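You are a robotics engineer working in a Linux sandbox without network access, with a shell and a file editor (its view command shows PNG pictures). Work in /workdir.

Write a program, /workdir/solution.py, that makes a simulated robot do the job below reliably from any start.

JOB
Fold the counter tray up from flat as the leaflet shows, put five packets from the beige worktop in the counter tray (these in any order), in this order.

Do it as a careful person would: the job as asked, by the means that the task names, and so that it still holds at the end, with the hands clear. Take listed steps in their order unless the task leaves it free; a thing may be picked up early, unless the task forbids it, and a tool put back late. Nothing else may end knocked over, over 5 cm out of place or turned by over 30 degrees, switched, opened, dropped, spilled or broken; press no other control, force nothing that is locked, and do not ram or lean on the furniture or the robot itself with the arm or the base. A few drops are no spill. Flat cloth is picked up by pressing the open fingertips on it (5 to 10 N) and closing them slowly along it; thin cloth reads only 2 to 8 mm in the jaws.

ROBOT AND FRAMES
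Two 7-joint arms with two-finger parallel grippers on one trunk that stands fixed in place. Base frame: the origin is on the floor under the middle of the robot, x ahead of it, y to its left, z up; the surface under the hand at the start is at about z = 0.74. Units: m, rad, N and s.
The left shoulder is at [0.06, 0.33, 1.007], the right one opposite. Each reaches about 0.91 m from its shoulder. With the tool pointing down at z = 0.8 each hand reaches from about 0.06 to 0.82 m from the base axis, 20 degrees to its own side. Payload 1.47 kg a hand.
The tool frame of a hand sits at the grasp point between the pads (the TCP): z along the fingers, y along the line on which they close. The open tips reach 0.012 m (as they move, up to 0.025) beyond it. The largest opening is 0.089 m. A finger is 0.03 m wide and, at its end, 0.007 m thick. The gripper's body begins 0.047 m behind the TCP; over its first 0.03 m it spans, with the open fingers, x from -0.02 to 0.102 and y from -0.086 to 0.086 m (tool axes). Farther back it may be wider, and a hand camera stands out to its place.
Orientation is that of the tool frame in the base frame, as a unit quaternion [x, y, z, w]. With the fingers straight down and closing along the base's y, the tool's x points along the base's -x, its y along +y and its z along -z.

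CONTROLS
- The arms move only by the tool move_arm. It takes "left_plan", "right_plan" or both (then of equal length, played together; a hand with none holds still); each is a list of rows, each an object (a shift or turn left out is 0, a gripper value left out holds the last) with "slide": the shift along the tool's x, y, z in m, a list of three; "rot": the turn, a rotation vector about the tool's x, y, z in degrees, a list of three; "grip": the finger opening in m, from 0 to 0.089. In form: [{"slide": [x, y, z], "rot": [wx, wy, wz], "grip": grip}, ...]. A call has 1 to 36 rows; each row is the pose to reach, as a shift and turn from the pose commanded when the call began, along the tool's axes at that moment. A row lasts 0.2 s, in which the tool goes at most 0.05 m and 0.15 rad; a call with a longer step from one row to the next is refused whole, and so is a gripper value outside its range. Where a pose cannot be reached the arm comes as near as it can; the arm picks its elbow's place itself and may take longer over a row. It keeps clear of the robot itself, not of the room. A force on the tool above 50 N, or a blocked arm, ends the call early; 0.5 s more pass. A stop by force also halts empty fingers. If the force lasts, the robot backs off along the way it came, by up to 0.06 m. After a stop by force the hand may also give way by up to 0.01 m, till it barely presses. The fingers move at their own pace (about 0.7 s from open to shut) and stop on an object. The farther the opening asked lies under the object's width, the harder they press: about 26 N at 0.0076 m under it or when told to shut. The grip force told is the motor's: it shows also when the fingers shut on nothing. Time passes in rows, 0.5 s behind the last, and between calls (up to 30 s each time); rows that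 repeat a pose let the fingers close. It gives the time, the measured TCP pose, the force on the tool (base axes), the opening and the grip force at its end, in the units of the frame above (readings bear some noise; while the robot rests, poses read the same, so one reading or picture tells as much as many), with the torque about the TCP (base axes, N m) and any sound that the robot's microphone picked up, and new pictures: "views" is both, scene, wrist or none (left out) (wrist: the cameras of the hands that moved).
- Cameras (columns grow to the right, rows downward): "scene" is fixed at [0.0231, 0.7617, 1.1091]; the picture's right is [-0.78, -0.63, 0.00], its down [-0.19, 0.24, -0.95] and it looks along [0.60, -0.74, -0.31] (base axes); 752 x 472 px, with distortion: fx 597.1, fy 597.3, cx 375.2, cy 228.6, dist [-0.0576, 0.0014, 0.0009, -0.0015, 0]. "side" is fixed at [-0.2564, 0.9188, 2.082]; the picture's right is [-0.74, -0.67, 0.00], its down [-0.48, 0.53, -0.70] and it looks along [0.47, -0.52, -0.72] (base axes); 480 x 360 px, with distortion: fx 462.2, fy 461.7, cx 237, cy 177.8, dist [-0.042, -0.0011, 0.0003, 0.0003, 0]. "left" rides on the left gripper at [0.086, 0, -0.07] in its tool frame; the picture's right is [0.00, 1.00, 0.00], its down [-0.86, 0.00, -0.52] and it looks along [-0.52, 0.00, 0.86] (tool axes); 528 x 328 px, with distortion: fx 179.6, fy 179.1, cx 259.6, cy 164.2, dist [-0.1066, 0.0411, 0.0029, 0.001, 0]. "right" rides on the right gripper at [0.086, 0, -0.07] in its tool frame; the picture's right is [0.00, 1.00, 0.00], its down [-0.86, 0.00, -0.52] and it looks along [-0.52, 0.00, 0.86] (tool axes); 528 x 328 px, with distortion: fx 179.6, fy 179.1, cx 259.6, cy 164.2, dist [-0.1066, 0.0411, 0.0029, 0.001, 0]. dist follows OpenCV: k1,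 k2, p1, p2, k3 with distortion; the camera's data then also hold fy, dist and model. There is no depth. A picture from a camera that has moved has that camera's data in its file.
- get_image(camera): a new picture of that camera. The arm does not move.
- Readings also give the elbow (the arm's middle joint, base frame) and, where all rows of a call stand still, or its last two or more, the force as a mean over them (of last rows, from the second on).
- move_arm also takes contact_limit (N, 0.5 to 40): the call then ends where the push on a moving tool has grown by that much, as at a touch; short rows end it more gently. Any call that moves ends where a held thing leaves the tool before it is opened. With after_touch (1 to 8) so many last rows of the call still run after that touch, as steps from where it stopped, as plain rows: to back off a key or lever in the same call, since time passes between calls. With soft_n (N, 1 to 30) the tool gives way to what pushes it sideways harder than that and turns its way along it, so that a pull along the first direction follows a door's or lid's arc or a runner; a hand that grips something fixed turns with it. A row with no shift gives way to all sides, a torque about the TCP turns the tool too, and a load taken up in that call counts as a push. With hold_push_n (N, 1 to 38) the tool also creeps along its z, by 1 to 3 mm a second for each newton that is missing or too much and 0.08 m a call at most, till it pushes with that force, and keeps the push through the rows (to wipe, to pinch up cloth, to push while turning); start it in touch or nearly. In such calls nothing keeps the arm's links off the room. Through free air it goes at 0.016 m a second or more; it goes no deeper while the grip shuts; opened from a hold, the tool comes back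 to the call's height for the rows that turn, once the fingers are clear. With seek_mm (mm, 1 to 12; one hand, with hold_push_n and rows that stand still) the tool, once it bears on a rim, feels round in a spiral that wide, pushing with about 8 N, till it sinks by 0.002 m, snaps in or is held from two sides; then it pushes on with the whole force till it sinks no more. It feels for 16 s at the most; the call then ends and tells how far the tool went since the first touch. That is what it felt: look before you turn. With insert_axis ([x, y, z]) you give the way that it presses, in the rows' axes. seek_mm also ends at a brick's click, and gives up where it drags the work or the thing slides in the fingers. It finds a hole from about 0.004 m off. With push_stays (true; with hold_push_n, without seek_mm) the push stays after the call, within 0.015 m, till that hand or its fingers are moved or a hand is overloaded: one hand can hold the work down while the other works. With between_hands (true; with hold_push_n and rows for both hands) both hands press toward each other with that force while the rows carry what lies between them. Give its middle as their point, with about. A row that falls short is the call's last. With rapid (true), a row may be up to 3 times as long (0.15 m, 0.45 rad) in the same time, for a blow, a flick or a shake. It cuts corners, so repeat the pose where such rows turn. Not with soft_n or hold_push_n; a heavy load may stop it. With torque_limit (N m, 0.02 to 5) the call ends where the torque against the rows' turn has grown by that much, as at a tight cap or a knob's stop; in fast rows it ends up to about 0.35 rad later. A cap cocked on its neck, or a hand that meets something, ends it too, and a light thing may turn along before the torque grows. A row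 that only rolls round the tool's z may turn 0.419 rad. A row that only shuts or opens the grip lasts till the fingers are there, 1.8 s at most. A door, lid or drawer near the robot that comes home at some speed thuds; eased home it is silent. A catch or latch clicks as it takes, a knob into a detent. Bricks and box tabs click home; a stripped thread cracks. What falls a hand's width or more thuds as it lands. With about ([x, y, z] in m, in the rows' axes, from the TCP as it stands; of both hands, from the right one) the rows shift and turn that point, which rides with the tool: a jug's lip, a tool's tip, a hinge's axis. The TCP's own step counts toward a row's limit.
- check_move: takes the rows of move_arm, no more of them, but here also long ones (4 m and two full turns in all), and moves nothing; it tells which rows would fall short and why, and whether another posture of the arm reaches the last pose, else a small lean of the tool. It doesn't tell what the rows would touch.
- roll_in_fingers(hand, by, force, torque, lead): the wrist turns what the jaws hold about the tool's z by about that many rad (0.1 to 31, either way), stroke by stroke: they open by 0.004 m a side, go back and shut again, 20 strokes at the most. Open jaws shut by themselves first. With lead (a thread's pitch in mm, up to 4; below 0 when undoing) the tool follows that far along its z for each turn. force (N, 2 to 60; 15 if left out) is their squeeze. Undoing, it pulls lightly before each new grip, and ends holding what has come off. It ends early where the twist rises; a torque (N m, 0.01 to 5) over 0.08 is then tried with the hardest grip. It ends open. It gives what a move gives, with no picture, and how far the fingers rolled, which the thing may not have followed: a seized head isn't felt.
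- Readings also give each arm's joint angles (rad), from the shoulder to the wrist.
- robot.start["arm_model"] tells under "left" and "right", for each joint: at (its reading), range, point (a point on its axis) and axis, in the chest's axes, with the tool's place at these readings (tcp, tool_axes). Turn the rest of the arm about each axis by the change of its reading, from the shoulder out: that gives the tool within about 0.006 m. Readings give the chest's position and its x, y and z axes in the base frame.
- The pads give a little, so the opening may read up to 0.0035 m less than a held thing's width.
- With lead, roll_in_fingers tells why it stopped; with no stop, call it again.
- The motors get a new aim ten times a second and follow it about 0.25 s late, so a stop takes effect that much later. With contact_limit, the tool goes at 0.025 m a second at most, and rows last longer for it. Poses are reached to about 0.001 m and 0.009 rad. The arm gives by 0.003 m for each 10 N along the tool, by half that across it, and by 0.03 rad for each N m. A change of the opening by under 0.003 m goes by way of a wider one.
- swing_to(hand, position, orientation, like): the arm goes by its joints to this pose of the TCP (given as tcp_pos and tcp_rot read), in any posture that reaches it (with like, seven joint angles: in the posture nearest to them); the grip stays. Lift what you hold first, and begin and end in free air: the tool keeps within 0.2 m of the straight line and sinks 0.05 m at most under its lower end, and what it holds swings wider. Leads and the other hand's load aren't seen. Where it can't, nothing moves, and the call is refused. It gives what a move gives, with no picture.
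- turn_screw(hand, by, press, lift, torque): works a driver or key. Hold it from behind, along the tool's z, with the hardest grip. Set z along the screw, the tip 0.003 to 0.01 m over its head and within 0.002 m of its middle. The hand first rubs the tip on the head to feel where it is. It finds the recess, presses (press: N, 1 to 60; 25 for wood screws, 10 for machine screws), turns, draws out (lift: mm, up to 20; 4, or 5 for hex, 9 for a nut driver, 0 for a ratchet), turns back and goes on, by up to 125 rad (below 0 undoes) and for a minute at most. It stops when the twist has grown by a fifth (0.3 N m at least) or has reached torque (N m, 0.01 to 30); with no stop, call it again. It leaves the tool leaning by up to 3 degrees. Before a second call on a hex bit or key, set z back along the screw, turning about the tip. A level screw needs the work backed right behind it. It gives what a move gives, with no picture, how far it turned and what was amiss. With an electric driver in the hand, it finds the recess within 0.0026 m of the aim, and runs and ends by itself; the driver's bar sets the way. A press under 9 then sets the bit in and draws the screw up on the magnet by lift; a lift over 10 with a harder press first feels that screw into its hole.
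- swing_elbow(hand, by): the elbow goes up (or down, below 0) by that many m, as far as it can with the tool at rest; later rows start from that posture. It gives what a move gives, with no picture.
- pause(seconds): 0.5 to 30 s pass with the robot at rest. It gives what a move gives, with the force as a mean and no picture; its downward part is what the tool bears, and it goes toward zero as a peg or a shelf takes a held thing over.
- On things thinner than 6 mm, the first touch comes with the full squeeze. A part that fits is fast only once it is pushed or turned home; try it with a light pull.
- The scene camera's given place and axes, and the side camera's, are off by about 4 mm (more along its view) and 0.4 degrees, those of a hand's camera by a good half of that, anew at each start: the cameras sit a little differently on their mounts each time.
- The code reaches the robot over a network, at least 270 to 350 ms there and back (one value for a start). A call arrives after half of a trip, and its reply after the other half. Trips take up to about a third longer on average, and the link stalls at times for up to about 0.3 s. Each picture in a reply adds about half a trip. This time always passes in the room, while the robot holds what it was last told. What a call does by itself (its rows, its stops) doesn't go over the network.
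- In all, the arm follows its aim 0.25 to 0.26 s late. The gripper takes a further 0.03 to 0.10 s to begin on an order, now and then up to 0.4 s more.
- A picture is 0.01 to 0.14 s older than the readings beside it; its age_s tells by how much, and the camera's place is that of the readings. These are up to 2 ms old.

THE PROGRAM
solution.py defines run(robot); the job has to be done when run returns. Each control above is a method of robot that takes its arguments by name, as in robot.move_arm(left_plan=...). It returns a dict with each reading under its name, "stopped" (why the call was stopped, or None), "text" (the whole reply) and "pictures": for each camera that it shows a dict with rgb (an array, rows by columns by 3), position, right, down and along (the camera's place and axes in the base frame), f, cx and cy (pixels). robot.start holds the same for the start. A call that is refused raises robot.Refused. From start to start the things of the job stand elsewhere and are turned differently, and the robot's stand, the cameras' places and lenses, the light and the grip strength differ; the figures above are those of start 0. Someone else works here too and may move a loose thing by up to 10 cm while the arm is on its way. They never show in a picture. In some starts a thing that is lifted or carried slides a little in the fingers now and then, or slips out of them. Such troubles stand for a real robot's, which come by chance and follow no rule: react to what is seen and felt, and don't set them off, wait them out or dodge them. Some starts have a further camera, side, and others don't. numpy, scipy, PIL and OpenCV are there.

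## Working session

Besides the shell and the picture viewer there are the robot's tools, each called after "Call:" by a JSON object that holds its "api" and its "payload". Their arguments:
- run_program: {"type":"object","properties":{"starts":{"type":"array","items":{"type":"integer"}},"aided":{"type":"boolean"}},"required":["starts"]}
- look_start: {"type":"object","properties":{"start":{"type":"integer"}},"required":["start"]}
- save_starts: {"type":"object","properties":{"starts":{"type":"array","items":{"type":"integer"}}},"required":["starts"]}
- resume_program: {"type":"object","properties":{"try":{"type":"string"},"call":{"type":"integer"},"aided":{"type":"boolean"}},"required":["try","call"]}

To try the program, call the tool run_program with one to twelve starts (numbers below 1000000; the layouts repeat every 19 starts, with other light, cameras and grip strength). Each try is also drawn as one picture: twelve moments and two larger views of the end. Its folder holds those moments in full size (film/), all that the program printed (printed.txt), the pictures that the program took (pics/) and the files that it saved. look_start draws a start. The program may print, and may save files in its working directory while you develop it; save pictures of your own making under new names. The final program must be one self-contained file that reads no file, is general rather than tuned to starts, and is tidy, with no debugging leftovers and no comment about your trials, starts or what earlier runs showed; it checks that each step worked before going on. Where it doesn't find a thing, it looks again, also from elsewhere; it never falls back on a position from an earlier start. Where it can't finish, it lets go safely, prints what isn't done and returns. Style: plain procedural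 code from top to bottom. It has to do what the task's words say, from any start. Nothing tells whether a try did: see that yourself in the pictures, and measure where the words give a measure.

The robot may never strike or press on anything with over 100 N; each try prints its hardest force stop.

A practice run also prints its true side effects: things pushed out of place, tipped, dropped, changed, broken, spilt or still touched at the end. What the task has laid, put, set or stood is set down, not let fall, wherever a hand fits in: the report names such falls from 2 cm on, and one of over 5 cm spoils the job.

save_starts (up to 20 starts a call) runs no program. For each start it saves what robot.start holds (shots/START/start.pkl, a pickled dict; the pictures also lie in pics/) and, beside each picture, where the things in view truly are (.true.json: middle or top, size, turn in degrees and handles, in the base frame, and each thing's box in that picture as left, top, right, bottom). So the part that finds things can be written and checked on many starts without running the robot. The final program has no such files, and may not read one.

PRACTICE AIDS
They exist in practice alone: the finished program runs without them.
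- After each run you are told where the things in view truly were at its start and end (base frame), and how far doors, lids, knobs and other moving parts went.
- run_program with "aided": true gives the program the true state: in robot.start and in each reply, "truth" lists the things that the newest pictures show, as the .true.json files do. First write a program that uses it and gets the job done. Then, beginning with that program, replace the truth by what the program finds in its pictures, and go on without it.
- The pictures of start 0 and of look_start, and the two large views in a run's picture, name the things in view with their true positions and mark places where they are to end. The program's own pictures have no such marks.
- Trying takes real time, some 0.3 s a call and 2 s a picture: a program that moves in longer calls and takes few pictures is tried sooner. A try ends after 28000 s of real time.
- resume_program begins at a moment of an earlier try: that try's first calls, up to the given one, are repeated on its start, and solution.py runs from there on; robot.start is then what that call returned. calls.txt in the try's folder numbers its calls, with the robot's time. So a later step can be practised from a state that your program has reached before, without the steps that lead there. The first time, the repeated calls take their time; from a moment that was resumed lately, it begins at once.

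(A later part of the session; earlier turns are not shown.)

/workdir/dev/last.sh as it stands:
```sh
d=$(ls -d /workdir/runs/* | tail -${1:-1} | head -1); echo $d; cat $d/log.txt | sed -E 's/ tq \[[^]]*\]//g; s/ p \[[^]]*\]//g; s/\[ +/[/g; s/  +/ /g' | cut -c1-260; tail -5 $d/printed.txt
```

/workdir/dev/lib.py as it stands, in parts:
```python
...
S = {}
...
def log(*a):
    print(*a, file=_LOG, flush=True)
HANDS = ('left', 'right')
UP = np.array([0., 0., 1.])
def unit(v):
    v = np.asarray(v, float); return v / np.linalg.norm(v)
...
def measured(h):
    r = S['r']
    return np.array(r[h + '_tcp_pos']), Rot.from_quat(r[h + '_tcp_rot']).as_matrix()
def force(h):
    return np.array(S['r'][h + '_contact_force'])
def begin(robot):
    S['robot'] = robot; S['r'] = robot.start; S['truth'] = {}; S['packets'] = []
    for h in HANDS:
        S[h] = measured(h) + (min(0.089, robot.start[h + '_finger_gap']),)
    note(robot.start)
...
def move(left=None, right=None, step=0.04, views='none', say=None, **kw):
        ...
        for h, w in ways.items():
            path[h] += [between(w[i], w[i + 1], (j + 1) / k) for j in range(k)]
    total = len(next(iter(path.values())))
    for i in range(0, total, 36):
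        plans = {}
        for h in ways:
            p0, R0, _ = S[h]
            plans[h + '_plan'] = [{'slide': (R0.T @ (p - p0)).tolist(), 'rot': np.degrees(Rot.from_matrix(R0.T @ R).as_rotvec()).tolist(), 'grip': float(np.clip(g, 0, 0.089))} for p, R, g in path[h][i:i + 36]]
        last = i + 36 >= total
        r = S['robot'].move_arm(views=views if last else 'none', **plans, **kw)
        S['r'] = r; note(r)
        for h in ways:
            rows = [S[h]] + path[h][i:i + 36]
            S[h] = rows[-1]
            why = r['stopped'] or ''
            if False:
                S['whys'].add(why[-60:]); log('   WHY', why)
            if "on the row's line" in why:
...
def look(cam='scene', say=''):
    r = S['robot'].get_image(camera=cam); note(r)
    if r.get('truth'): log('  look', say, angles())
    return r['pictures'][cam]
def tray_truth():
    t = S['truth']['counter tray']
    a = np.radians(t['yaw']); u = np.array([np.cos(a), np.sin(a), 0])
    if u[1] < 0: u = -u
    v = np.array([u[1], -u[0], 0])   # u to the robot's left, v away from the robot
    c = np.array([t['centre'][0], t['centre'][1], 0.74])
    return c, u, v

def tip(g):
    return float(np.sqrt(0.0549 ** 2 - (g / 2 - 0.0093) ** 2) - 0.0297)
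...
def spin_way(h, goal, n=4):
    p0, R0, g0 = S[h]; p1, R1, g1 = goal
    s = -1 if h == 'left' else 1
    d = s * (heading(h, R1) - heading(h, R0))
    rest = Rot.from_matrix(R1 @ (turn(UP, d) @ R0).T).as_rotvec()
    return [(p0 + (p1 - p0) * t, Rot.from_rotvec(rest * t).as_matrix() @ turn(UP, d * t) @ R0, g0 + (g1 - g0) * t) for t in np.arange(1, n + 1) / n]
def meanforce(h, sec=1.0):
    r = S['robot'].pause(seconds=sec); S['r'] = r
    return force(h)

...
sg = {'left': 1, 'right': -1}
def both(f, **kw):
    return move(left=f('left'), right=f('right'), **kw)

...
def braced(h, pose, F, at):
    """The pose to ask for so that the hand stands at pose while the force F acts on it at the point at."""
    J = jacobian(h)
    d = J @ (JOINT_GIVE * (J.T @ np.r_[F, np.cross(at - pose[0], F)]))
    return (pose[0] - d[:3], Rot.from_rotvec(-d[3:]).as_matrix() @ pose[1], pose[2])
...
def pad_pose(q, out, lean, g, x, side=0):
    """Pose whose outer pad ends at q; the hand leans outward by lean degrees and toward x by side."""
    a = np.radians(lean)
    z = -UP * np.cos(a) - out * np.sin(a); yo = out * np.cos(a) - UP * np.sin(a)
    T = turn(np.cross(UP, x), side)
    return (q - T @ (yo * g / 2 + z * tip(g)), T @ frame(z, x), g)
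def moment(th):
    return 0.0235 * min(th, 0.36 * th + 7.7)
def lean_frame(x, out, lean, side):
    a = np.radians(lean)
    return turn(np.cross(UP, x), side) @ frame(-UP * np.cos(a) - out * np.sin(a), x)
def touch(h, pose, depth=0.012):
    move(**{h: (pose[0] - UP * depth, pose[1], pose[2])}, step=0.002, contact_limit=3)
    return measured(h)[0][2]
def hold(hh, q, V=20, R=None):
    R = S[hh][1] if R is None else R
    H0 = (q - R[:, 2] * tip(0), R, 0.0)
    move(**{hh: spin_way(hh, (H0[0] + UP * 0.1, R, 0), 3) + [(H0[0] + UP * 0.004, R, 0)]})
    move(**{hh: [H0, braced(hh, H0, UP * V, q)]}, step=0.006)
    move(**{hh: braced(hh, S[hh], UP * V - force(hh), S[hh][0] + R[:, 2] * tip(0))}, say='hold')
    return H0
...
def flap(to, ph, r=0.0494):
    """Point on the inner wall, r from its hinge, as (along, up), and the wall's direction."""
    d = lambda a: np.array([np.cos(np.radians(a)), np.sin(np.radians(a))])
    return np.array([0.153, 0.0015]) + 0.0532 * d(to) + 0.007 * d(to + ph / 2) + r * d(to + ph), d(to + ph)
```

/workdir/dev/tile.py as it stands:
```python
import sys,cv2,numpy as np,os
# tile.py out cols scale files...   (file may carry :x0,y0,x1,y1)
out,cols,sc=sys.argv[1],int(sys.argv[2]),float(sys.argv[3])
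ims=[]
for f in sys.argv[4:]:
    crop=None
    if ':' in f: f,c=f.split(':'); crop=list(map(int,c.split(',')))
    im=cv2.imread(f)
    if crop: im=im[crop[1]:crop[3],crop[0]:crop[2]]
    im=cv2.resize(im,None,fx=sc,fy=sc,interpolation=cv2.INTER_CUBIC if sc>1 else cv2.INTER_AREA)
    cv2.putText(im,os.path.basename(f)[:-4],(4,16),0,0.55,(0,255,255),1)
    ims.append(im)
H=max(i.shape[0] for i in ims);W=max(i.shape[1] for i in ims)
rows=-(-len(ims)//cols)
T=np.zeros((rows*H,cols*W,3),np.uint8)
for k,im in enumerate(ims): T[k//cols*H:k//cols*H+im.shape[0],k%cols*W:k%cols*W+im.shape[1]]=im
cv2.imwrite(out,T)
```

View /workdir/runs/024_start10/film.png

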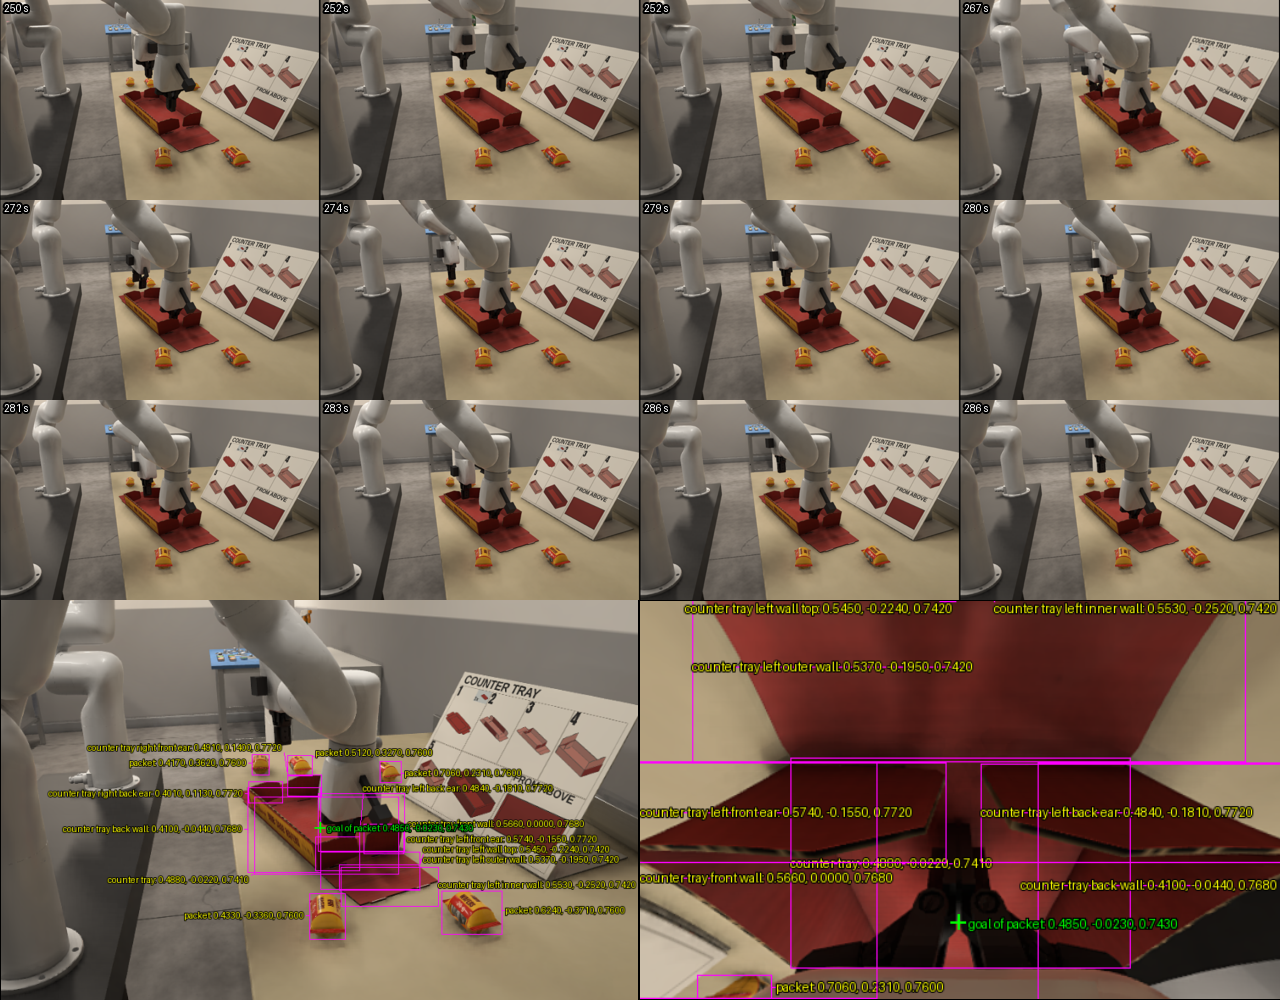

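```bash
cd /workdir; cat > dev/e13.py <<'EOF'

def lift_end(hp, hh):
    c, u, v = tray_truth(); out = u * sg[hp]
    g = 0.06; dz = 0; dr = 0
    def P(r, z, lean, gg=g, F=0, V=0):
        q = c + out * (r + dr - F * 0.00013) + UP * (z + dz)
        return braced(hp, pad_pose(q, out, lean, gg, v), out * F + UP * V, q)
    def where():
        p, R = measured(hp); gg = S['r'][hp + '_finger_gap']
        yo = R[:, 1] * np.sign(R[:, 1] @ out)
        a, b = p + R[:, 2] * tip(gg) + yo * gg / 2 - c, p + R[:, 2] * tip(gg) - yo * gg / 2 - c
        log('      outer %.4f %.4f inner %.4f %.4f v %.4f lean %.1f F %.1f V %.1f hold %s' % (a @ out, a[2], b @ out, b[2], a @ v, np.degrees(np.arcsin(-R[:, 2] @ out)), force(hp) @ out, force(hp)[2], force(hh)))
    move(**{hp: spin_way(hp, P(0.275, 0.12, 5), 3) + [P(0.271, 0.005, 5)]})
    dz = touch(hp, S[hp]) - P(0.271, 0, 5)[0][2]; log('dz', dz)
    move(**{hp: P(0.271, 0.0003, 5)})
    H0 = hold(hh, c - out * 0.1 + UP * 0.003, 25, lean_frame(-out, v, 0, 5))
    move(**{hp: [P(0.271, 0, 5, V=3), P(0.262, 0, 5, F=2, V=3), P(0.262, 0, 5, F=9, V=3)]}, step=0.004, say='squeeze'); where()
    for _ in range(4):
        f = force(hp) @ out
        if f > 7: break
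        dr -= (9 - f) * 0.0006; log('dr', dr)
        move(**{hp: [P(0.262, 0, 5, F=9, V=3)]}, step=0.004, say='squeeze'); where()
    def A(to, ph, lean, N):
        e, d = flap(to, ph); k = unit(e - [0.153, 0.0015])
        return P(e[0], e[1] - 0.0015, lean, g, N * k[0] + 1.2 * k[1], N * k[1] - 1.2 * k[0])
    move(**{hp: [A(4, 4, 2, 8), A(10, 10, 0, 8)]}, say='10', views='scene'); where()
    move(**{hp: [A(20, 16, 0, 8), A(32, 20, 0, 8)]}, say='32', views='scene'); where()
    move(**{hp: [P(0.25, 0.05, 0, 0.064), P(0.275, 0.04, 4, 0.064), P(0.28, 0.07, 4, 0.064), P(0.28, 0.07, 20, 0)]}, say='release', views='scene')
    def T(r, z, lean, F=0, V=0, gg=0):
        "inner finger: its pad-side tip edge at r, z"
        q = c + out * r + UP * (z + dz)
        R = lean_frame(v, out, lean, 0); yo = R[:, 1] * np.sign(R[:, 1] @ out)
        return braced(hp, (q + yo * gg / 2 - R[:, 2] * tip(gg), R, gg), out * F + UP * V, q)
    def B(to, ph, lean, over=0.014, N=4, gg=0):
        e, d = flap(to, ph); a = np.radians(lean)
        along = np.array([np.sin(a), np.cos(a)]); yo = np.array([np.cos(a), -np.sin(a)])
        if to + ph < 90 - lean: d = along
        n = np.array([d[1], -d[0]])
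        k = e - d * over + n * 0.0015 + yo * 0.007
        return T(k[0], max(k[1], 0.006), lean, N * n[0], N * n[1], gg)
    move(**{hp: [T(0.278, 0.007, 25), B(8, 2, 25), B(18, 8, 25), B(30, 15, 25), B(40, 22, 25), B(50, 30, 25)]}, say='B50', views='scene'); where()
    move(**{hp: [B(60, 38, 20), B(70, 45, 20), B(80, 52, 15), B(88, 60, 10)]}, say='B88', views='scene'); where()
    move(**{hp: [B(90, 75, 5), B(90, 92, 0)]}, say='B90/92', views='both'); where()
    move(**{hp: [B(90, 92, -3, gg=x) for x in np.linspace(0.006, 0.054, 9)]}, say='open', views='both'); where()
    def Z(d, h, back=0.0):
        "straddle: outer pad at the outer wall, inner pad d in from the inner hinge, tips h under the top"
        gg = d + 0.010 + back
        return T(0.1445 - d, 0.056 - h, 0, 0, 3 if d > 0.015 else 0, gg)
    move(**{hp: [Z(0.030, 0.008, 0.010), Z(0.030, 0.016, 0.003), Z(0.027, 0.024)]}, step=0.004, say='Z24', views='both'); where()
    move(**{hp: [Z(0.02, 0.031), Z(0.012, 0.036)]}, step=0.004, say='Z36', views='both'); where()
    move(**{hp: [Z(0.006, 0.038), Z(0.0, 0.038)]}, step=0.004, say='Z38', views='both'); where()
    move(**{hp: [(S[hp][0], S[hp][1], 0.0)]}, say='pinch', views='both'); where()
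    move(**{hp: [(S[hp][0], S[hp][1], 0.03)]}, say='open', views='both'); where()
    move(**{hp: [(S[hp][0] + UP * 0.1, S[hp][1], 0.03)]}, say='up', views='both'); where()
def run(robot):
    begin(robot)
    look()
    lift_end('left', 'right')
EOF
cat dev/lib.py dev/e13.py > solution.py
```

```text
(no output)
```

Call:
{"api": "resume_program", "payload": {"try": "020_start10", "call": 77, "aided": true}}

```text
start 10: the program ran to its end; ended at 294 s after 21 calls; force stops 0; side effects: counter tray is still touched; picture: runs/025_start10/film.png
truly, at the start (base frame, m): counter tray middle [0.509, -0.016, 0.741], turned 104.0 degrees; packet middle [0.417, 0.362, 0.76], turned -96.0 degrees; counter tray inside top [0.505, -0.016, 0.743], turned 104.0 degrees; packet middle [0.512, 0.327, 0.76], turned -85.0 degrees; packet middle [0.624, -0.371, 0.76], turned -84.0 degrees; packet middle [0.706, 0.231, 0.76], turned -80.0 degrees; packet middle [0.433, -0.336, 0.76], turned -100.0 degrees; counter tray right inner wall middle [0.453, 0.217, 0.741], turned to 0.0 degrees (shut 90.0, open 0.0); counter tray right wall top middle [0.46, 0.188, 0.741], turned to 0.0 degrees (shut 90.0, open 0.0); counter tray right outer wall middle [0.467, 0.159, 0.741], turned to 0.0 degrees (shut 90.0, open 0.0); counter tray right front ear middle [0.565, 0.187, 0.741], turned to 0.0 degrees (shut 90.0, open 0.0); counter tray left back ear middle [0.453, -0.219, 0.741], turned to 0.0 degrees (shut 90.0, open 0.0); counter tray left outer wall middle [0.551, -0.191, 0.741], turned to 0.0 degrees (shut 90.0, open 0.0); counter tray right back ear middle [0.367, 0.14, 0.741], turned to 0.0 degrees (shut 90.0, open 0.0); counter tray back wall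 middle [0.409, -0.04, 0.741], turned to 0.0 degrees (shut 90.0, open 0.0); counter tray left wall top middle [0.558, -0.22, 0.741], turned to 0.0 degrees (shut 90.0, open 0.0)
truly, at the end (base frame, m): counter tray middle [0.489, -0.022, 0.741], turned 106.0 degrees; packet middle [0.417, 0.362, 0.76], turned -96.0 degrees; counter tray inside top [0.485, -0.023, 0.743], turned 106.0 degrees; packet middle [0.512, 0.327, 0.76], turned -85.0 degrees; packet middle [0.624, -0.371, 0.76], turned -84.0 degrees; packet middle [0.706, 0.231, 0.76], turned -80.0 degrees; packet middle [0.433, -0.336, 0.76], turned -100.0 degrees; counter tray left front ear middle [0.574, -0.155, 0.772], turned to 88.2 degrees (shut 90.0, open 0.0); counter tray left back ear middle [0.484, -0.182, 0.772], turned to 85.8 degrees (shut 90.0, open 0.0); counter tray left outer wall middle [0.537, -0.196, 0.742], turned to 0.3 degrees (shut 90.0, open 0.0); counter tray left wall top middle [0.545, -0.225, 0.742], turned to -0.0 degrees (shut 90.0, open 0.0); counter tray right back ear middle [0.402, 0.113, 0.772], turned to 84.3 degrees (shut 90.0, open 0.0); counter tray right front ear middle [0.492, 0.139, 0.772], turned to 81.8 degrees (shut 90.0, open 0.0); counter tray front wall middle [0.566, -0.001, 0.768], turned to 81.0 degrees (shut 90.0, open 0.0); counter tray back wall middle [0.41, -0.044, 0.768], turned to 79.9 degrees (shut 90.0, open 0.0); counter tray left inner wall middle [0.553, -0.253, 0.742], turned to -0.0 degrees (shut 90.0, open 0.0)
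truly, parts that move: counter tray right inner wall turns from 90 (shut) to 0 (open) degrees: 0 at the start, 0 to 7.2 on the way, 0.1 at the end; counter tray right wall top turns from 90 (shut) to 0 (open) degrees: 0 at the start, 0 to 7.7 on the way, -0 at the end; counter tray right outer wall turns from 90 (shut) to 0 (open) degrees: 0 at the start, 0 to 7.5 on the way, 0.6 at the end; counter tray right front ear turns from 90 (shut) to 0 (open) degrees: 0 at the start, 0 to 89.2 on the way, 81.8 at the end; counter tray left back ear turns from 90 (shut) to 0 (open) degrees: 0 at the start, 0 to 85.8 on the way, 85.8 at the end; counter tray left outer wall turns from 90 (shut) to 0 (open) degrees: 0 at the start, 0 to 0.3 on the way, 0.3 at the end; counter tray right back ear turns from 90 (shut) to 0 (open) degrees: 0 at the start, 0 to 89.3 on the way, 84.3 at the end; counter tray back wall turns from 90 (shut) to 0 (open) degrees: 0 at the start, 0 to 79.9 on the way, 79.9 at the end
```

```bash
cd /workdir; sed -i 's/cut -c1-260/cut -c1-${2:-260}/' dev/last.sh; sh dev/last.sh | sed -E 's/ tray \[.*//; s/(lbe|lfe|low|lwt|liw)=[-0-9.]+ //g' | head -24
```

```text
/workdir/runs/025_start10
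 look rbe=84.1 rfe=81.7
dz 0.00031779346528104657
[hold] t=265.3 r err [9.9 4.4 17.5] f [2.9 1.1 21.3] gap 0.0000/22 
[squeeze] t=267.2 l err [-2.3 4.6 -0.9] f [-2. 7.5 2.5] gap 0.0619/5 
 outer 0.2636 0.0002 inner 0.2019 0.0055 v -0.0012 lean 4.9 F 7.8 V 2.5 hold [3.8 1.1 21.7]
[10] t=268.5 l err [-2. 3.4 -0.9] f [-2.1 4.9 1. ] gap 0.0613/3 
 rbe=84.1 rfe=81.6 riw=7.2 row=7.5 rwt=7.7
 outer 0.2587 0.0284 inner 0.1974 0.0284 v -0.0007 lean 0.0 F 5.3 V 1.0 hold [3.7 0.5 22.1]
[32] t=270.1 l err [-0.6 0.9 0.5] f [0.9 -0.4 -0.3] gap 0.0604/0 
 rbe=84.1 rfe=81.6 row=0.7
 outer 0.2314 0.0726 inner 0.1710 0.0727 v -0.0008 lean 0.1 F -0.6 V -0.3 hold [2.6 0.6 22.1]
[release] t=272.1 l err [0.1 1.3 -0.5] f [-0.6 -0.2 -0.5] gap 0.0000/20 
 bw=79.9 fw=81.0 low=0.3
[B50] t=275.2 l err [-0.2 2. -0.5] f [-0.2 -0.9 0.2] gap 0.0000/20 
 rbe=84.1 rfe=81.6 row=0.7
 outer 0.2051 0.0803 inner 0.2051 0.0803 v -0.0000 lean 25.0 F -0.8 V 0.2 hold [2.1 -0.1 24.2]
[B88] t=277.1 l err [-0.6 0.8 -1. ] f [-0.6 -0.1 0. ] gap 0.0000/20 
 fw=81.0 rbe=84.1 rfe=81.6 row=0.7
 outer 0.1296 0.0784 inner 0.1296 0.0784 v -0.0016 lean 10.2 F 0.1 V 0.0 hold [2.6 1.1 22.6]
[B90/92] t=278.5 l err [-1.1 0.8 -0.8] f [-0.7 0.6 0.4] gap 0.0000/20 
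 fw=81.0 rbe=84.1 rfe=81.6 row=0.7
 outer 0.1212 0.0584 inner 0.1212 0.0584 v -0.0018 lean 0.1 F 0.8 V 0.4 hold [2.7 0.9 23.2]
[open] t=281.5 l err [-0.5 1.4 -1. ] f [-0.2 -0.3 -0.7] gap 0.0540/0 
```

```bash
cd /workdir; python3 - <<'EOF'
s=open('dev/e13.py').read()
s=s.replace("""say='10', views='scene')""","""say='10', views='scene', step=0.005)""")
s=s.replace("""[A(20, 16, 0, 8), A(32, 20, 0, 8)]}, say='32', views='scene')""","""[A(15, 16, -3, 8), A(20, 20, -5, 8)]}, say='20', views='scene', step=0.005); where()
    move(**{hp: [A(26, 24, -6, 7), A(32, 28, -6, 7)]}, say='32', views='scene', step=0.005)""")
open('dev/e13.py','w').write(s)
EOF
cat dev/lib.py dev/e13.py > solution.py
cat > dev/l2.sh <<'EOF'
sh /workdir/dev/last.sh | sed -E 's/ tray \[.*//; s/(lbe|lfe|low|lwt|liw)=[-0-9.]+ //g; s/ err \[[^]]*\] f \[[^]]*\]//; s/ hold \[.*//' | paste -sd' ' | sed -E 's/ \[([A-Za-z0-9])/\n[\1/g; s/  +/ /g'
EOF
```

```text
(no output)
```

Call:
{"api": "resume_program", "payload": {"try": "020_start10", "call": 77, "aided": true}}

```text
start 10: the program ran to its end; ended at 298 s after 23 calls; force stops 0; side effects: counter tray is still touched; picture: runs/026_start10/film.png
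truly, at the start (base frame, m): counter tray middle [0.509, -0.016, 0.741], turned 104.0 degrees; packet middle [0.417, 0.362, 0.76], turned -96.0 degrees; counter tray inside top [0.505, -0.016, 0.743], turned 104.0 degrees; packet middle [0.512, 0.327, 0.76], turned -85.0 degrees; packet middle [0.624, -0.371, 0.76], turned -84.0 degrees; packet middle [0.706, 0.231, 0.76], turned -80.0 degrees; packet middle [0.433, -0.336, 0.76], turned -100.0 degrees; counter tray right inner wall middle [0.453, 0.217, 0.741], turned to 0.0 degrees (shut 90.0, open 0.0); counter tray right wall top middle [0.46, 0.188, 0.741], turned to 0.0 degrees (shut 90.0, open 0.0); counter tray right outer wall middle [0.467, 0.159, 0.741], turned to 0.0 degrees (shut 90.0, open 0.0); counter tray right front ear middle [0.565, 0.187, 0.741], turned to 0.0 degrees (shut 90.0, open 0.0); counter tray left back ear middle [0.453, -0.219, 0.741], turned to 0.0 degrees (shut 90.0, open 0.0); counter tray left outer wall middle [0.551, -0.191, 0.741], turned to 0.0 degrees (shut 90.0, open 0.0); counter tray right back ear middle [0.367, 0.14, 0.741], turned to 0.0 degrees (shut 90.0, open 0.0); counter tray back wall middle [0.409, -0.04, 0.741], turned to 0.0 degrees (shut 90.0, open 0.0); counter tray left wall top middle [0.558, -0.22, 0.741], turned to 0.0 degrees (shut 90.0, open 0.0)
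truly, at the end (base frame, m): counter tray middle [0.489, -0.024, 0.741], turned 106.0 degrees; packet middle [0.417, 0.362, 0.76], turned -96.0 degrees; counter tray inside top [0.485, -0.025, 0.743], turned 106.0 degrees; packet middle [0.512, 0.327, 0.76], turned -85.0 degrees; packet middle [0.624, -0.371, 0.76], turned -84.0 degrees; packet middle [0.706, 0.231, 0.76], turned -80.0 degrees; packet middle [0.433, -0.336, 0.76], turned -100.0 degrees; counter tray left front ear middle [0.574, -0.157, 0.772], turned to 88.1 degrees (shut 90.0, open 0.0); counter tray left back ear middle [0.484, -0.183, 0.772], turned to 85.7 degrees (shut 90.0, open 0.0); counter tray left outer wall middle [0.537, -0.197, 0.742], turned to 0.3 degrees (shut 90.0, open 0.0); counter tray left wall top middle [0.545, -0.226, 0.742], turned to -0.0 degrees (shut 90.0, open 0.0); counter tray right back ear middle [0.402, 0.111, 0.772], turned to 84.3 degrees (shut 90.0, open 0.0); counter tray right front ear middle [0.493, 0.138, 0.772], turned to 81.8 degrees (shut 90.0, open 0.0); counter tray front wall middle [0.567, -0.002, 0.768], turned to 81.0 degrees (shut 90.0, open 0.0); counter tray back wall middle [0.411, -0.046, 0.768], turned to 79.9 degrees (shut 90.0, open 0.0); counter tray left inner wall middle [0.553, -0.254, 0.742], turned to -0.0 degrees (shut 90.0, open 0.0)
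truly, parts that move: counter tray right inner wall turns from 90 (shut) to 0 (open) degrees: 0 at the start, 0 to 6.8 on the way, 0 at the end; counter tray right wall top turns from 90 (shut) to 0 (open) degrees: 0 at the start, -0.1 to 7.4 on the way, -0.1 at the end; counter tray right outer wall turns from 90 (shut) to 0 (open) degrees: 0 at the start, 0 to 8 on the way, 0.5 at the end; counter tray right front ear turns from 90 (shut) to 0 (open) degrees: 0 at the start, 0 to 88.1 on the way, 81.8 at the end; counter tray left back ear turns from 90 (shut) to 0 (open) degrees: 0 at the start, 0 to 85.8 on the way, 85.7 at the end; counter tray left outer wall turns from 90 (shut) to 0 (open) degrees: 0 at the start, 0 to 0.3 on the way, 0.3 at the end; counter tray right back ear turns from 90 (shut) to 0 (open) degrees: 0 at the start, 0 to 88.2 on the way, 84.3 at the end; counter tray back wall turns from 90 (shut) to 0 (open) degrees: 0 at the start, 0 to 79.9 on the way, 79.9 at the end
```

```bash
cd /workdir; sh dev/l2.sh | head -8; ls runs/026_start10/pics | head -30; grep -n "" runs/026_start10/calls.txt | tail -24 | cut -c1-120
```

```text
/workdir/runs/026_start10 look rbe=84.1 rfe=81.7 dz 0.00031779346528104657
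[hold] t=265.3 r gap 0.0000/22 
[squeeze] t=267.2 l gap 0.0615/4 outer 0.2630 0.0002 inner 0.2018 0.0055 v -0.0009 lean 5.0 F 6.2 V 1.8 dr -0.0016824907248164306
[squeeze] t=268.2 l gap 0.0621/4 outer 0.2628 0.0003 inner 0.2010 0.0057 v -0.0008 lean 5.0 F 8.9 V 1.0
[10] t=270.6 l gap 0.0611/2 rbe=84.1 rfe=81.6 riw=6.8 row=8.0 rwt=7.4 outer 0.2570 0.0287 inner 0.1959 0.0288 v -0.0008 lean 0.1 F 4.5 V 0.6
[20] t=272.8 l gap 0.0603/0 rbe=84.1 rfe=81.6 row=0.5 outer 0.2426 0.0538 inner 0.1825 0.0490 v -0.0005 lean -4.5 F -0.2 V -0.5
[32] t=275.0 l gap 0.0603/0 rbe=84.1 rfe=81.6 row=0.5 outer 0.2237 0.0755 inner 0.1637 0.0697 v -0.0007 lean -5.5 F 0.3 V -0.7
[release] t=277.0 l gap 0.0000/20 bw=79.9 fw=81.0 low=0.3
102_left.json
102_left.png
102_right.json
102_right.png
102_scene.json
102_scene.png
103_scene.json
103_scene.png
113_scene.json
113_scene.png
114_scene.json
114_scene.png
115_scene.json
115_scene.png
116_scene.json
116_scene.png
117_scene.json
117_scene.png
118_scene.json
118_scene.png
119_left.json
119_left.png
119_scene.json
119_scene.png
120_left.json
120_left.png
120_scene.json
120_scene.png
121_left.json
121_left.png
77:77 251.8 s move_arm
78:78 252.5 s get_image
79:79 257.2 s move_arm
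80:80 258.9 s move_arm
81:81 259.9 s move_arm
82:82 262.7 s move_arm
83:83 264.3 s move_arm
84:84 265.3 s move_arm
85:85 267.2 s move_arm
86:86 268.2 s move_arm
87:87 270.6 s move_arm
88:88 272.8 s move_arm
89:89 275.0 s move_arm
90:90 277.0 s move_arm
91:91 280.1 s move_arm
92:92 281.9 s move_arm
93:93 283.3 s move_arm
94:94 286.2 s move_arm
95:95 289.0 s move_arm
96:96 290.9 s move_arm
97:97 292.4 s move_arm
98:98 294.1 s move_arm
99:99 295.6 s move_arm
100:100 297.5 s move_arm
```

```bash
cd /workdir; python3 - <<'EOF'
s=open('dev/lib.py').read()
s=s.replace("""        last = i + 36 >= total
""","""            prev = S[h][2]
            for row in plans[h + '_plan']:
                if abs(row['grip'] - prev) < 1e-6: del row['grip']
                else: prev = row['grip']
        last = i + 36 >= total
""")
open('dev/lib.py','w').write(s)
s=open('dev/e13.py').read()
s=s.replace("""say='10', views='scene', step=0.005)""","""say='10', views='both', step=0.005); where(); meanforce(hp, 3); look()""")
open('dev/e13.py','w').write(s)
EOF
cat dev/lib.py dev/e13.py > solution.py
```

```text
(no output)
```

Call:
{"api": "resume_program", "payload": {"try": "020_start10", "call": 77, "aided": true}}

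```text
start 10: the program ran to its end; ended at 301 s after 24 calls; force stops 0; side effects: counter tray is still touched; picture: runs/027_start10/film.png
truly, at the start (base frame, m): counter tray middle [0.509, -0.016, 0.741], turned 104.0 degrees; packet middle [0.417, 0.362, 0.76], turned -96.0 degrees; counter tray inside top [0.505, -0.016, 0.743], turned 104.0 degrees; packet middle [0.512, 0.327, 0.76], turned -85.0 degrees; packet middle [0.624, -0.371, 0.76], turned -84.0 degrees; packet middle [0.706, 0.231, 0.76], turned -80.0 degrees; packet middle [0.433, -0.336, 0.76], turned -100.0 degrees; counter tray right inner wall middle [0.453, 0.217, 0.741], turned to 0.0 degrees (shut 90.0, open 0.0); counter tray right wall top middle [0.46, 0.188, 0.741], turned to 0.0 degrees (shut 90.0, open 0.0); counter tray right outer wall middle [0.467, 0.159, 0.741], turned to 0.0 degrees (shut 90.0, open 0.0); counter tray right front ear middle [0.565, 0.187, 0.741], turned to 0.0 degrees (shut 90.0, open 0.0); counter tray left back ear middle [0.453, -0.219, 0.741], turned to 0.0 degrees (shut 90.0, open 0.0); counter tray left outer wall middle [0.551, -0.191, 0.741], turned to 0.0 degrees (shut 90.0, open 0.0); counter tray right back ear middle [0.367, 0.14, 0.741], turned to 0.0 degrees (shut 90.0, open 0.0); counter tray back wall middle [0.409, -0.04, 0.741], turned to 0.0 degrees (shut 90.0, open 0.0); counter tray left wall top middle [0.558, -0.22, 0.741], turned to 0.0 degrees (shut 90.0, open 0.0)
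truly, at the end (base frame, m): counter tray middle [0.488, -0.023, 0.741], turned 106.0 degrees; packet middle [0.417, 0.362, 0.76], turned -96.0 degrees; counter tray inside top [0.485, -0.024, 0.743], turned 106.0 degrees; packet middle [0.512, 0.327, 0.76], turned -85.0 degrees; packet middle [0.624, -0.371, 0.76], turned -84.0 degrees; packet middle [0.706, 0.231, 0.76], turned -80.0 degrees; packet middle [0.433, -0.336, 0.76], turned -100.0 degrees; counter tray left front ear middle [0.574, -0.156, 0.772], turned to 88.2 degrees (shut 90.0, open 0.0); counter tray left back ear middle [0.484, -0.182, 0.772], turned to 85.7 degrees (shut 90.0, open 0.0); counter tray left outer wall middle [0.537, -0.196, 0.742], turned to 0.3 degrees (shut 90.0, open 0.0); counter tray left wall top middle [0.545, -0.225, 0.742], turned to -0.0 degrees (shut 90.0, open 0.0); counter tray right back ear middle [0.402, 0.112, 0.772], turned to 84.3 degrees (shut 90.0, open 0.0); counter tray right front ear middle [0.492, 0.139, 0.772], turned to 81.8 degrees (shut 90.0, open 0.0); counter tray front wall middle [0.566, -0.001, 0.768], turned to 81.0 degrees (shut 90.0, open 0.0); counter tray back wall middle [0.41, -0.045, 0.768], turned to 79.9 degrees (shut 90.0, open 0.0); counter tray left inner wall middle [0.553, -0.253, 0.742], turned to -0.0 degrees (shut 90.0, open 0.0)
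truly, parts that move: counter tray right inner wall turns from 90 (shut) to 0 (open) degrees: 0 at the start, 0 to 6.6 on the way, 0.2 at the end; counter tray right wall top turns from 90 (shut) to 0 (open) degrees: 0 at the start, 0 to 7.2 on the way, 0 at the end; counter tray right outer wall turns from 90 (shut) to 0 (open) degrees: 0 at the start, 0 to 8 on the way, 0.4 at the end; counter tray right front ear turns from 90 (shut) to 0 (open) degrees: 0 at the start, 0 to 88.6 on the way, 81.8 at the end; counter tray left back ear turns from 90 (shut) to 0 (open) degrees: 0 at the start, 0 to 85.8 on the way, 85.7 at the end; counter tray left outer wall turns from 90 (shut) to 0 (open) degrees: 0 at the start, 0 to 0.3 on the way, 0.3 at the end; counter tray right back ear turns from 90 (shut) to 0 (open) degrees: 0 at the start, 0 to 88.6 on the way, 84.3 at the end; counter tray back wall turns from 90 (shut) to 0 (open) degrees: 0 at the start, 0 to 79.9 on the way, 79.9 at the end
```

```bash
cd /workdir; sh dev/l2.sh | head -7; f=$(ls runs/027_start10/pics/*_left.png | sed -n 2p); echo $f; python3 dev/tile.py tmp/a.png 1 2 $f
```

```text
/workdir/runs/027_start10 look rbe=84.1 rfe=81.7 dz 0.00031779346528104657
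[hold] t=265.3 r gap 0.0000/22 
[squeeze] t=267.2 l gap 0.0620/5 outer 0.2637 0.0003 inner 0.2019 0.0056 v -0.0011 lean 4.9 F 8.1 V 3.1
[10] t=269.4 l gap 0.0613/3 rbe=84.1 rfe=81.6 riw=6.6 row=8.0 rwt=7.2 outer 0.2588 0.0284 inner 0.1975 0.0283 v -0.0012 lean -0.1 F 4.9 V 1.1 look rbe=84.1 rfe=81.6 riw=6.6 row=8.0 rwt=7.2 outer 0.2587 0.0285 inner 0.1974 0.0284 v -0.0011 lean -0.1 F 4.7 V -0.1
[20] t=276.1 l gap 0.0602/0 rbe=84.1 rfe=81.6 row=0.4 outer 0.2446 0.0542 inner 0.1846 0.0493 v 0.0001 lean -4.6 F 0.4 V 0.6
[32] t=278.3 l gap 0.0602/0 rbe=84.1 rfe=81.6 row=0.4 outer 0.2253 0.0764 inner 0.1654 0.0704 v -0.0007 lean -5.7 F 0.8 V 1.0
[release] t=280.3 l gap 0.0001/20 bw=79.9 fw=81.0 low=0.3
runs/027_start10/pics/112_left.png
```

View /workdir/tmp/a.png

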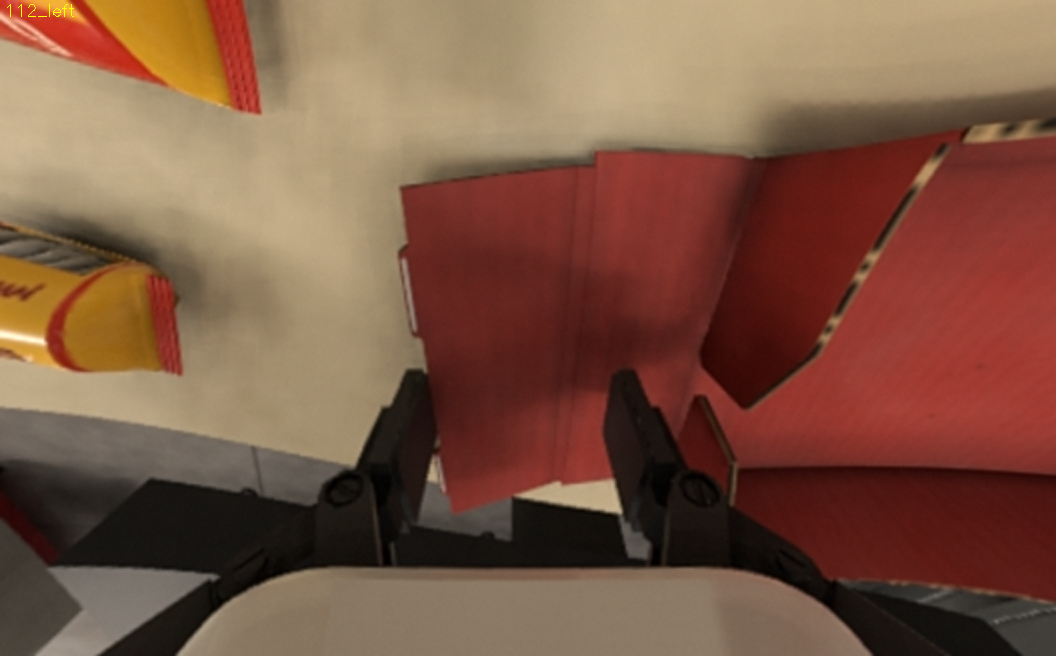

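```bash
cd /workdir; cat > dev/e14.py <<'EOF'

def run(robot):
    begin(robot)
    look()
    c, u, v = tray_truth()
    out = {h: u * sg[h] for h in HANDS}
    g = 0.06; dz = {h: 0.0 for h in HANDS}
    def P(h, r, z, lean, gg=g, F=0, V=0):
        q = c + out[h] * (r - F * 0.00013) + UP * (z + dz[h])
        return braced(h, pad_pose(q, out[h], lean, gg, v), out[h] * F + UP * V, q)
    def where():
        for hp in HANDS:
            p, R = measured(hp); gg = S['r'][hp + '_finger_gap']
            yo = R[:, 1] * np.sign(R[:, 1] @ out[hp])
            a, b = p + R[:, 2] * tip(gg) + yo * gg / 2 - c, p + R[:, 2] * tip(gg) - yo * gg / 2 - c
            log('      outer %.4f %.4f inner z %.4f lean %.1f F %.1f V %.1f' % (a @ out[hp], a[2], b[2], np.degrees(np.arcsin(-R[:, 2] @ out[hp])), force(hp) @ out[hp], force(hp)[2]))
    both(lambda h: spin_way(h, P(h, 0.275, 0.12, 5), 3) + [P(h, 0.271, 0.005, 5)])
    for h in HANDS:
        dz[h] = touch(h, S[h]) - P(h, 0.271, 0, 5)[0][2]; log('dz', dz[h])
        move(**{h: P(h, 0.271, 0.0003, 5)})
    both(lambda h: [P(h, 0.271, 0, 5, V=3), P(h, 0.2625, 0, 5, F=2, V=3), P(h, 0.2625, 0, 5, F=14, V=3)], step=0.004, say='squeeze'); where()
    def arc(h, th, lean, F, gg=g):
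        a = np.radians(th); L = 0.052
        V = max(0, F * np.tan(a) - 0.5 * moment(th / 1.5) / L / np.cos(a))
        return P(h, 0.2625 - L + L * np.cos(a), L * np.sin(a), lean, gg, F, V)
    both(lambda h: [arc(h, 5, 2, 16), arc(h, 10, 0, 17), arc(h, 15, 0, 17)], say='15', views='scene'); where()
    both(lambda h: [arc(h, 20, 0, 16), arc(h, 25, 0, 15)], say='25', views='scene'); where()
    both(lambda h: [arc(h, 30, 0, 14), arc(h, 35, 0, 13)], say='35', views='scene'); where()
    both(lambda h: [arc(h, 40, 0, 12), arc(h, 45, 0, 11)], say='45', views='scene'); where()
    both(lambda h: [arc(h, 30, 0, 6), arc(h, 15, 0, 2), P(h, 0.272, 0.012, 4, 0.066), P(h, 0.275, 0.08, 4, 0.066)], say='release', views='both')
EOF
cat dev/lib.py dev/e14.py > solution.py
cat > dev/l2.sh <<'EOF'
sh /workdir/dev/last.sh | sed -E 's/ tilt.*//; s/ err \[[^]]*\] f \[[^]]*\]//g; s/ hold \[.*//' | sed -E "${1:-s/zzz//}" | paste -sd' ' | sed -E 's/ \[([A-Za-z][^ ]*\]|[0-9]+\])/\n[\1/g; s/  +/ /g'
EOF
```

```text
(no output)
```

Call:
{"api": "resume_program", "payload": {"try": "020_start10", "call": 77, "aided": true}}

```text
start 10: the program ran to its end; ended at 273 s after 12 calls; force stops 0; side effects: none; picture: runs/028_start10/film.png
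truly, at the start (base frame, m): counter tray middle [0.509, -0.016, 0.741], turned 104.0 degrees; packet middle [0.417, 0.362, 0.76], turned -96.0 degrees; counter tray inside top [0.505, -0.016, 0.743], turned 104.0 degrees; packet middle [0.512, 0.327, 0.76], turned -85.0 degrees; packet middle [0.624, -0.371, 0.76], turned -84.0 degrees; packet middle [0.706, 0.231, 0.76], turned -80.0 degrees; packet middle [0.433, -0.336, 0.76], turned -100.0 degrees; counter tray right inner wall middle [0.453, 0.217, 0.741], turned to 0.0 degrees (shut 90.0, open 0.0); counter tray right wall top middle [0.46, 0.188, 0.741], turned to 0.0 degrees (shut 90.0, open 0.0); counter tray right outer wall middle [0.467, 0.159, 0.741], turned to 0.0 degrees (shut 90.0, open 0.0); counter tray right front ear middle [0.565, 0.187, 0.741], turned to 0.0 degrees (shut 90.0, open 0.0); counter tray left back ear middle [0.453, -0.219, 0.741], turned to 0.0 degrees (shut 90.0, open 0.0); counter tray left outer wall middle [0.551, -0.191, 0.741], turned to 0.0 degrees (shut 90.0, open 0.0); counter tray right back ear middle [0.367, 0.14, 0.741], turned to 0.0 degrees (shut 90.0, open 0.0); counter tray back wall middle [0.409, -0.04, 0.741], turned to 0.0 degrees (shut 90.0, open 0.0); counter tray left wall top middle [0.558, -0.22, 0.741], turned to 0.0 degrees (shut 90.0, open 0.0)
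truly, at the end (base frame, m): counter tray middle [0.49, -0.021, 0.741], turned 106.0 degrees; packet middle [0.417, 0.362, 0.76], turned -96.0 degrees; counter tray inside top [0.486, -0.023, 0.743], turned 106.0 degrees; packet middle [0.512, 0.327, 0.76], turned -85.0 degrees; packet middle [0.624, -0.371, 0.76], turned -84.0 degrees; packet middle [0.706, 0.231, 0.76], turned -80.0 degrees; packet middle [0.433, -0.336, 0.76], turned -100.0 degrees; counter tray left inner wall middle [0.555, -0.251, 0.749], turned to 11.3 degrees (shut 90.0, open 0.0); counter tray right inner wall middle [0.425, 0.208, 0.748], turned to 11.8 degrees (shut 90.0, open 0.0); counter tray right wall top middle [0.433, 0.18, 0.742], turned to 0.9 degrees (shut 90.0, open 0.0); counter tray left wall top middle [0.547, -0.223, 0.742], turned to 3.4 degrees (shut 90.0, open 0.0); counter tray right outer wall middle [0.441, 0.152, 0.742], turned to 0.3 degrees (shut 90.0, open 0.0); counter tray left outer wall middle [0.539, -0.195, 0.742], turned to 0.0 degrees (shut 90.0, open 0.0); counter tray right back ear middle [0.403, 0.113, 0.772], turned to 84.0 degrees (shut 90.0, open 0.0); counter tray right front ear middle [0.493, 0.14, 0.772], turned to 81.5 degrees (shut 90.0, open 0.0); counter tray left back ear middle [0.486, -0.181, 0.772], turned to 85.7 degrees (shut 90.0, open 0.0)
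truly, parts that move: counter tray right inner wall turns from 90 (shut) to 0 (open) degrees: 0 at the start, 0 to 30.5 on the way, 11.8 at the end; counter tray right wall top turns from 90 (shut) to 0 (open) degrees: 0 at the start, 0 to 14.8 on the way, 0.9 at the end; counter tray right outer wall turns from 90 (shut) to 0 (open) degrees: 0 at the start, 0 to 0.3 on the way, 0.3 at the end; counter tray right front ear turns from 90 (shut) to 0 (open) degrees: 0 at the start, 0 to 81.7 on the way, 81.5 at the end; counter tray left back ear turns from 90 (shut) to 0 (open) degrees: 0 at the start, 0 to 85.8 on the way, 85.7 at the end; counter tray left outer wall turns from 90 (shut) to 0 (open) degrees: 0 at the start, 0 to 0.3 on the way, 0 at the end; counter tray right back ear turns from 90 (shut) to 0 (open) degrees: 0 at the start, 0 to 84.1 on the way, 84 at the end; counter tray back wall turns from 90 (shut) to 0 (open) degrees: 0 at the start, 0 to 0 on the way, 0 at the end
```

```bash
cd /workdir; sh dev/l2.sh 's/(lbe|lfe|rbe|rfe|bw|fw)=[-0-9.]+ //g'; tail -2 runs/028_start10/calls.txt
```

```text
/workdir/runs/028_start10 look low=0.3 tray [0.489, -0.022, 0.741] 106.0 dz 0.00031779346528104657 dz 0.0001177934652810686
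[squeeze] t=265.1 l gap 0.0614/6 | r gap 0.0625/7 outer 0.2626 0.0004 inner z 0.0055 lean 4.7 F 10.9 V 0.0 outer 0.2644 0.0004 inner z 0.0053 lean 4.5 F 12.1 V 3.8
[15] t=266.5 l gap 0.0627/8 | r gap 0.0628/8 liw=7.6 lwt=7.2 riw=8.1 rwt=7.6 tray [0.489, -0.022, 0.741] 106.0 outer 0.2616 0.0150 inner z 0.0148 lean -0.2 F 14.0 V 2.6 outer 0.2620 0.0136 inner z 0.0129 lean -0.6 F 15.5 V 3.3
[25] t=267.9 l gap 0.0619/7 | r gap 0.0625/7 liw=12.5 lwt=12.2 riw=12.9 rwt=12.3 tray [0.489, -0.022, 0.741] 106.0 outer 0.2580 0.0231 inner z 0.0228 lean -0.2 F 13.5 V 4.1 outer 0.2588 0.0226 inner z 0.0220 lean -0.5 F 12.5 V 2.5
[35] t=269.4 l gap 0.0619/7 | r gap 0.0625/7 liw=18.4 lwt=15.4 riw=20.5 rwt=14.8 tray [0.489, -0.022, 0.741] 106.0 outer 0.2536 0.0314 inner z 0.0309 lean -0.5 F 10.7 V 4.3 outer 0.2549 0.0298 inner z 0.0292 lean -0.5 F 10.9 V 4.2
[45] t=270.7 l gap 0.0617/6 | r gap 0.0622/6 liw=29.2 lwt=15.8 riw=30.5 rwt=14.8 tray [0.489, -0.022, 0.741] 106.0 outer 0.2478 0.0379 inner z 0.0375 lean -0.3 F 10.0 V 5.8 outer 0.2486 0.0376 inner z 0.0369 lean -0.6 F 9.4 V 4.8
[release] t=272.9 l gap 0.0660/0 | r gap 0.0664/0 liw=11.3 lwt=3.4 riw=11.8 row=0.3 rwt=0.9 tray [0.49, -0.021, 0.741] 106.0
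88 270.7 s move_arm
89 272.9 s move_arm
```

```bash
cd /workdir; python3 - <<'EOF'
s=open('dev/e13.py').read()
a=s.index("    move(**{hp: spin_way(hp, P(0.275"); b=s.index("    def T(r, z")
s=s[:a]+s[b:]
s=s.replace("""    move(**{hp: [T(0.278, 0.007, 25), B(8, 2, 25), B(18, 8, 25), B(30, 15, 25), B(40, 22, 25), B(50, 30, 25)]}, say='B50', views='scene'); where()
""","""    move(**{hp: [T(0.28, 0.08, 8), T(0.276, 0.002, 8)]})
    H0 = hold(hh, c - out * 0.1 + UP * 0.003, 25, lean_frame(-out, v, 0, 5))
    move(**{hp: [B(2, 16, 10), B(10, 22, 18), B(20, 26, 25)]}, say='B20', views='scene', step=0.008); where()
    move(**{hp: [B(30, 30, 25), B(40, 34, 25), B(50, 38, 25)]}, say='B50', views='scene', step=0.008); where()
""").replace("max(k[1], 0.006)","max(k[1], 0.001 + 0.007 * np.sin(a))").replace("B(60, 38, 20), B(70, 45, 20), B(80, 52, 15), B(88, 60, 10)]}, say='B88', views='scene'","B(60, 43, 20), B(70, 48, 20), B(80, 54, 15), B(88, 60, 10)]}, say='B88', views='both', step=0.012")
open('dev/e15.py','w').write(s)
EOF
cat dev/lib.py dev/e15.py > solution.py
```

```text
(no output)
```

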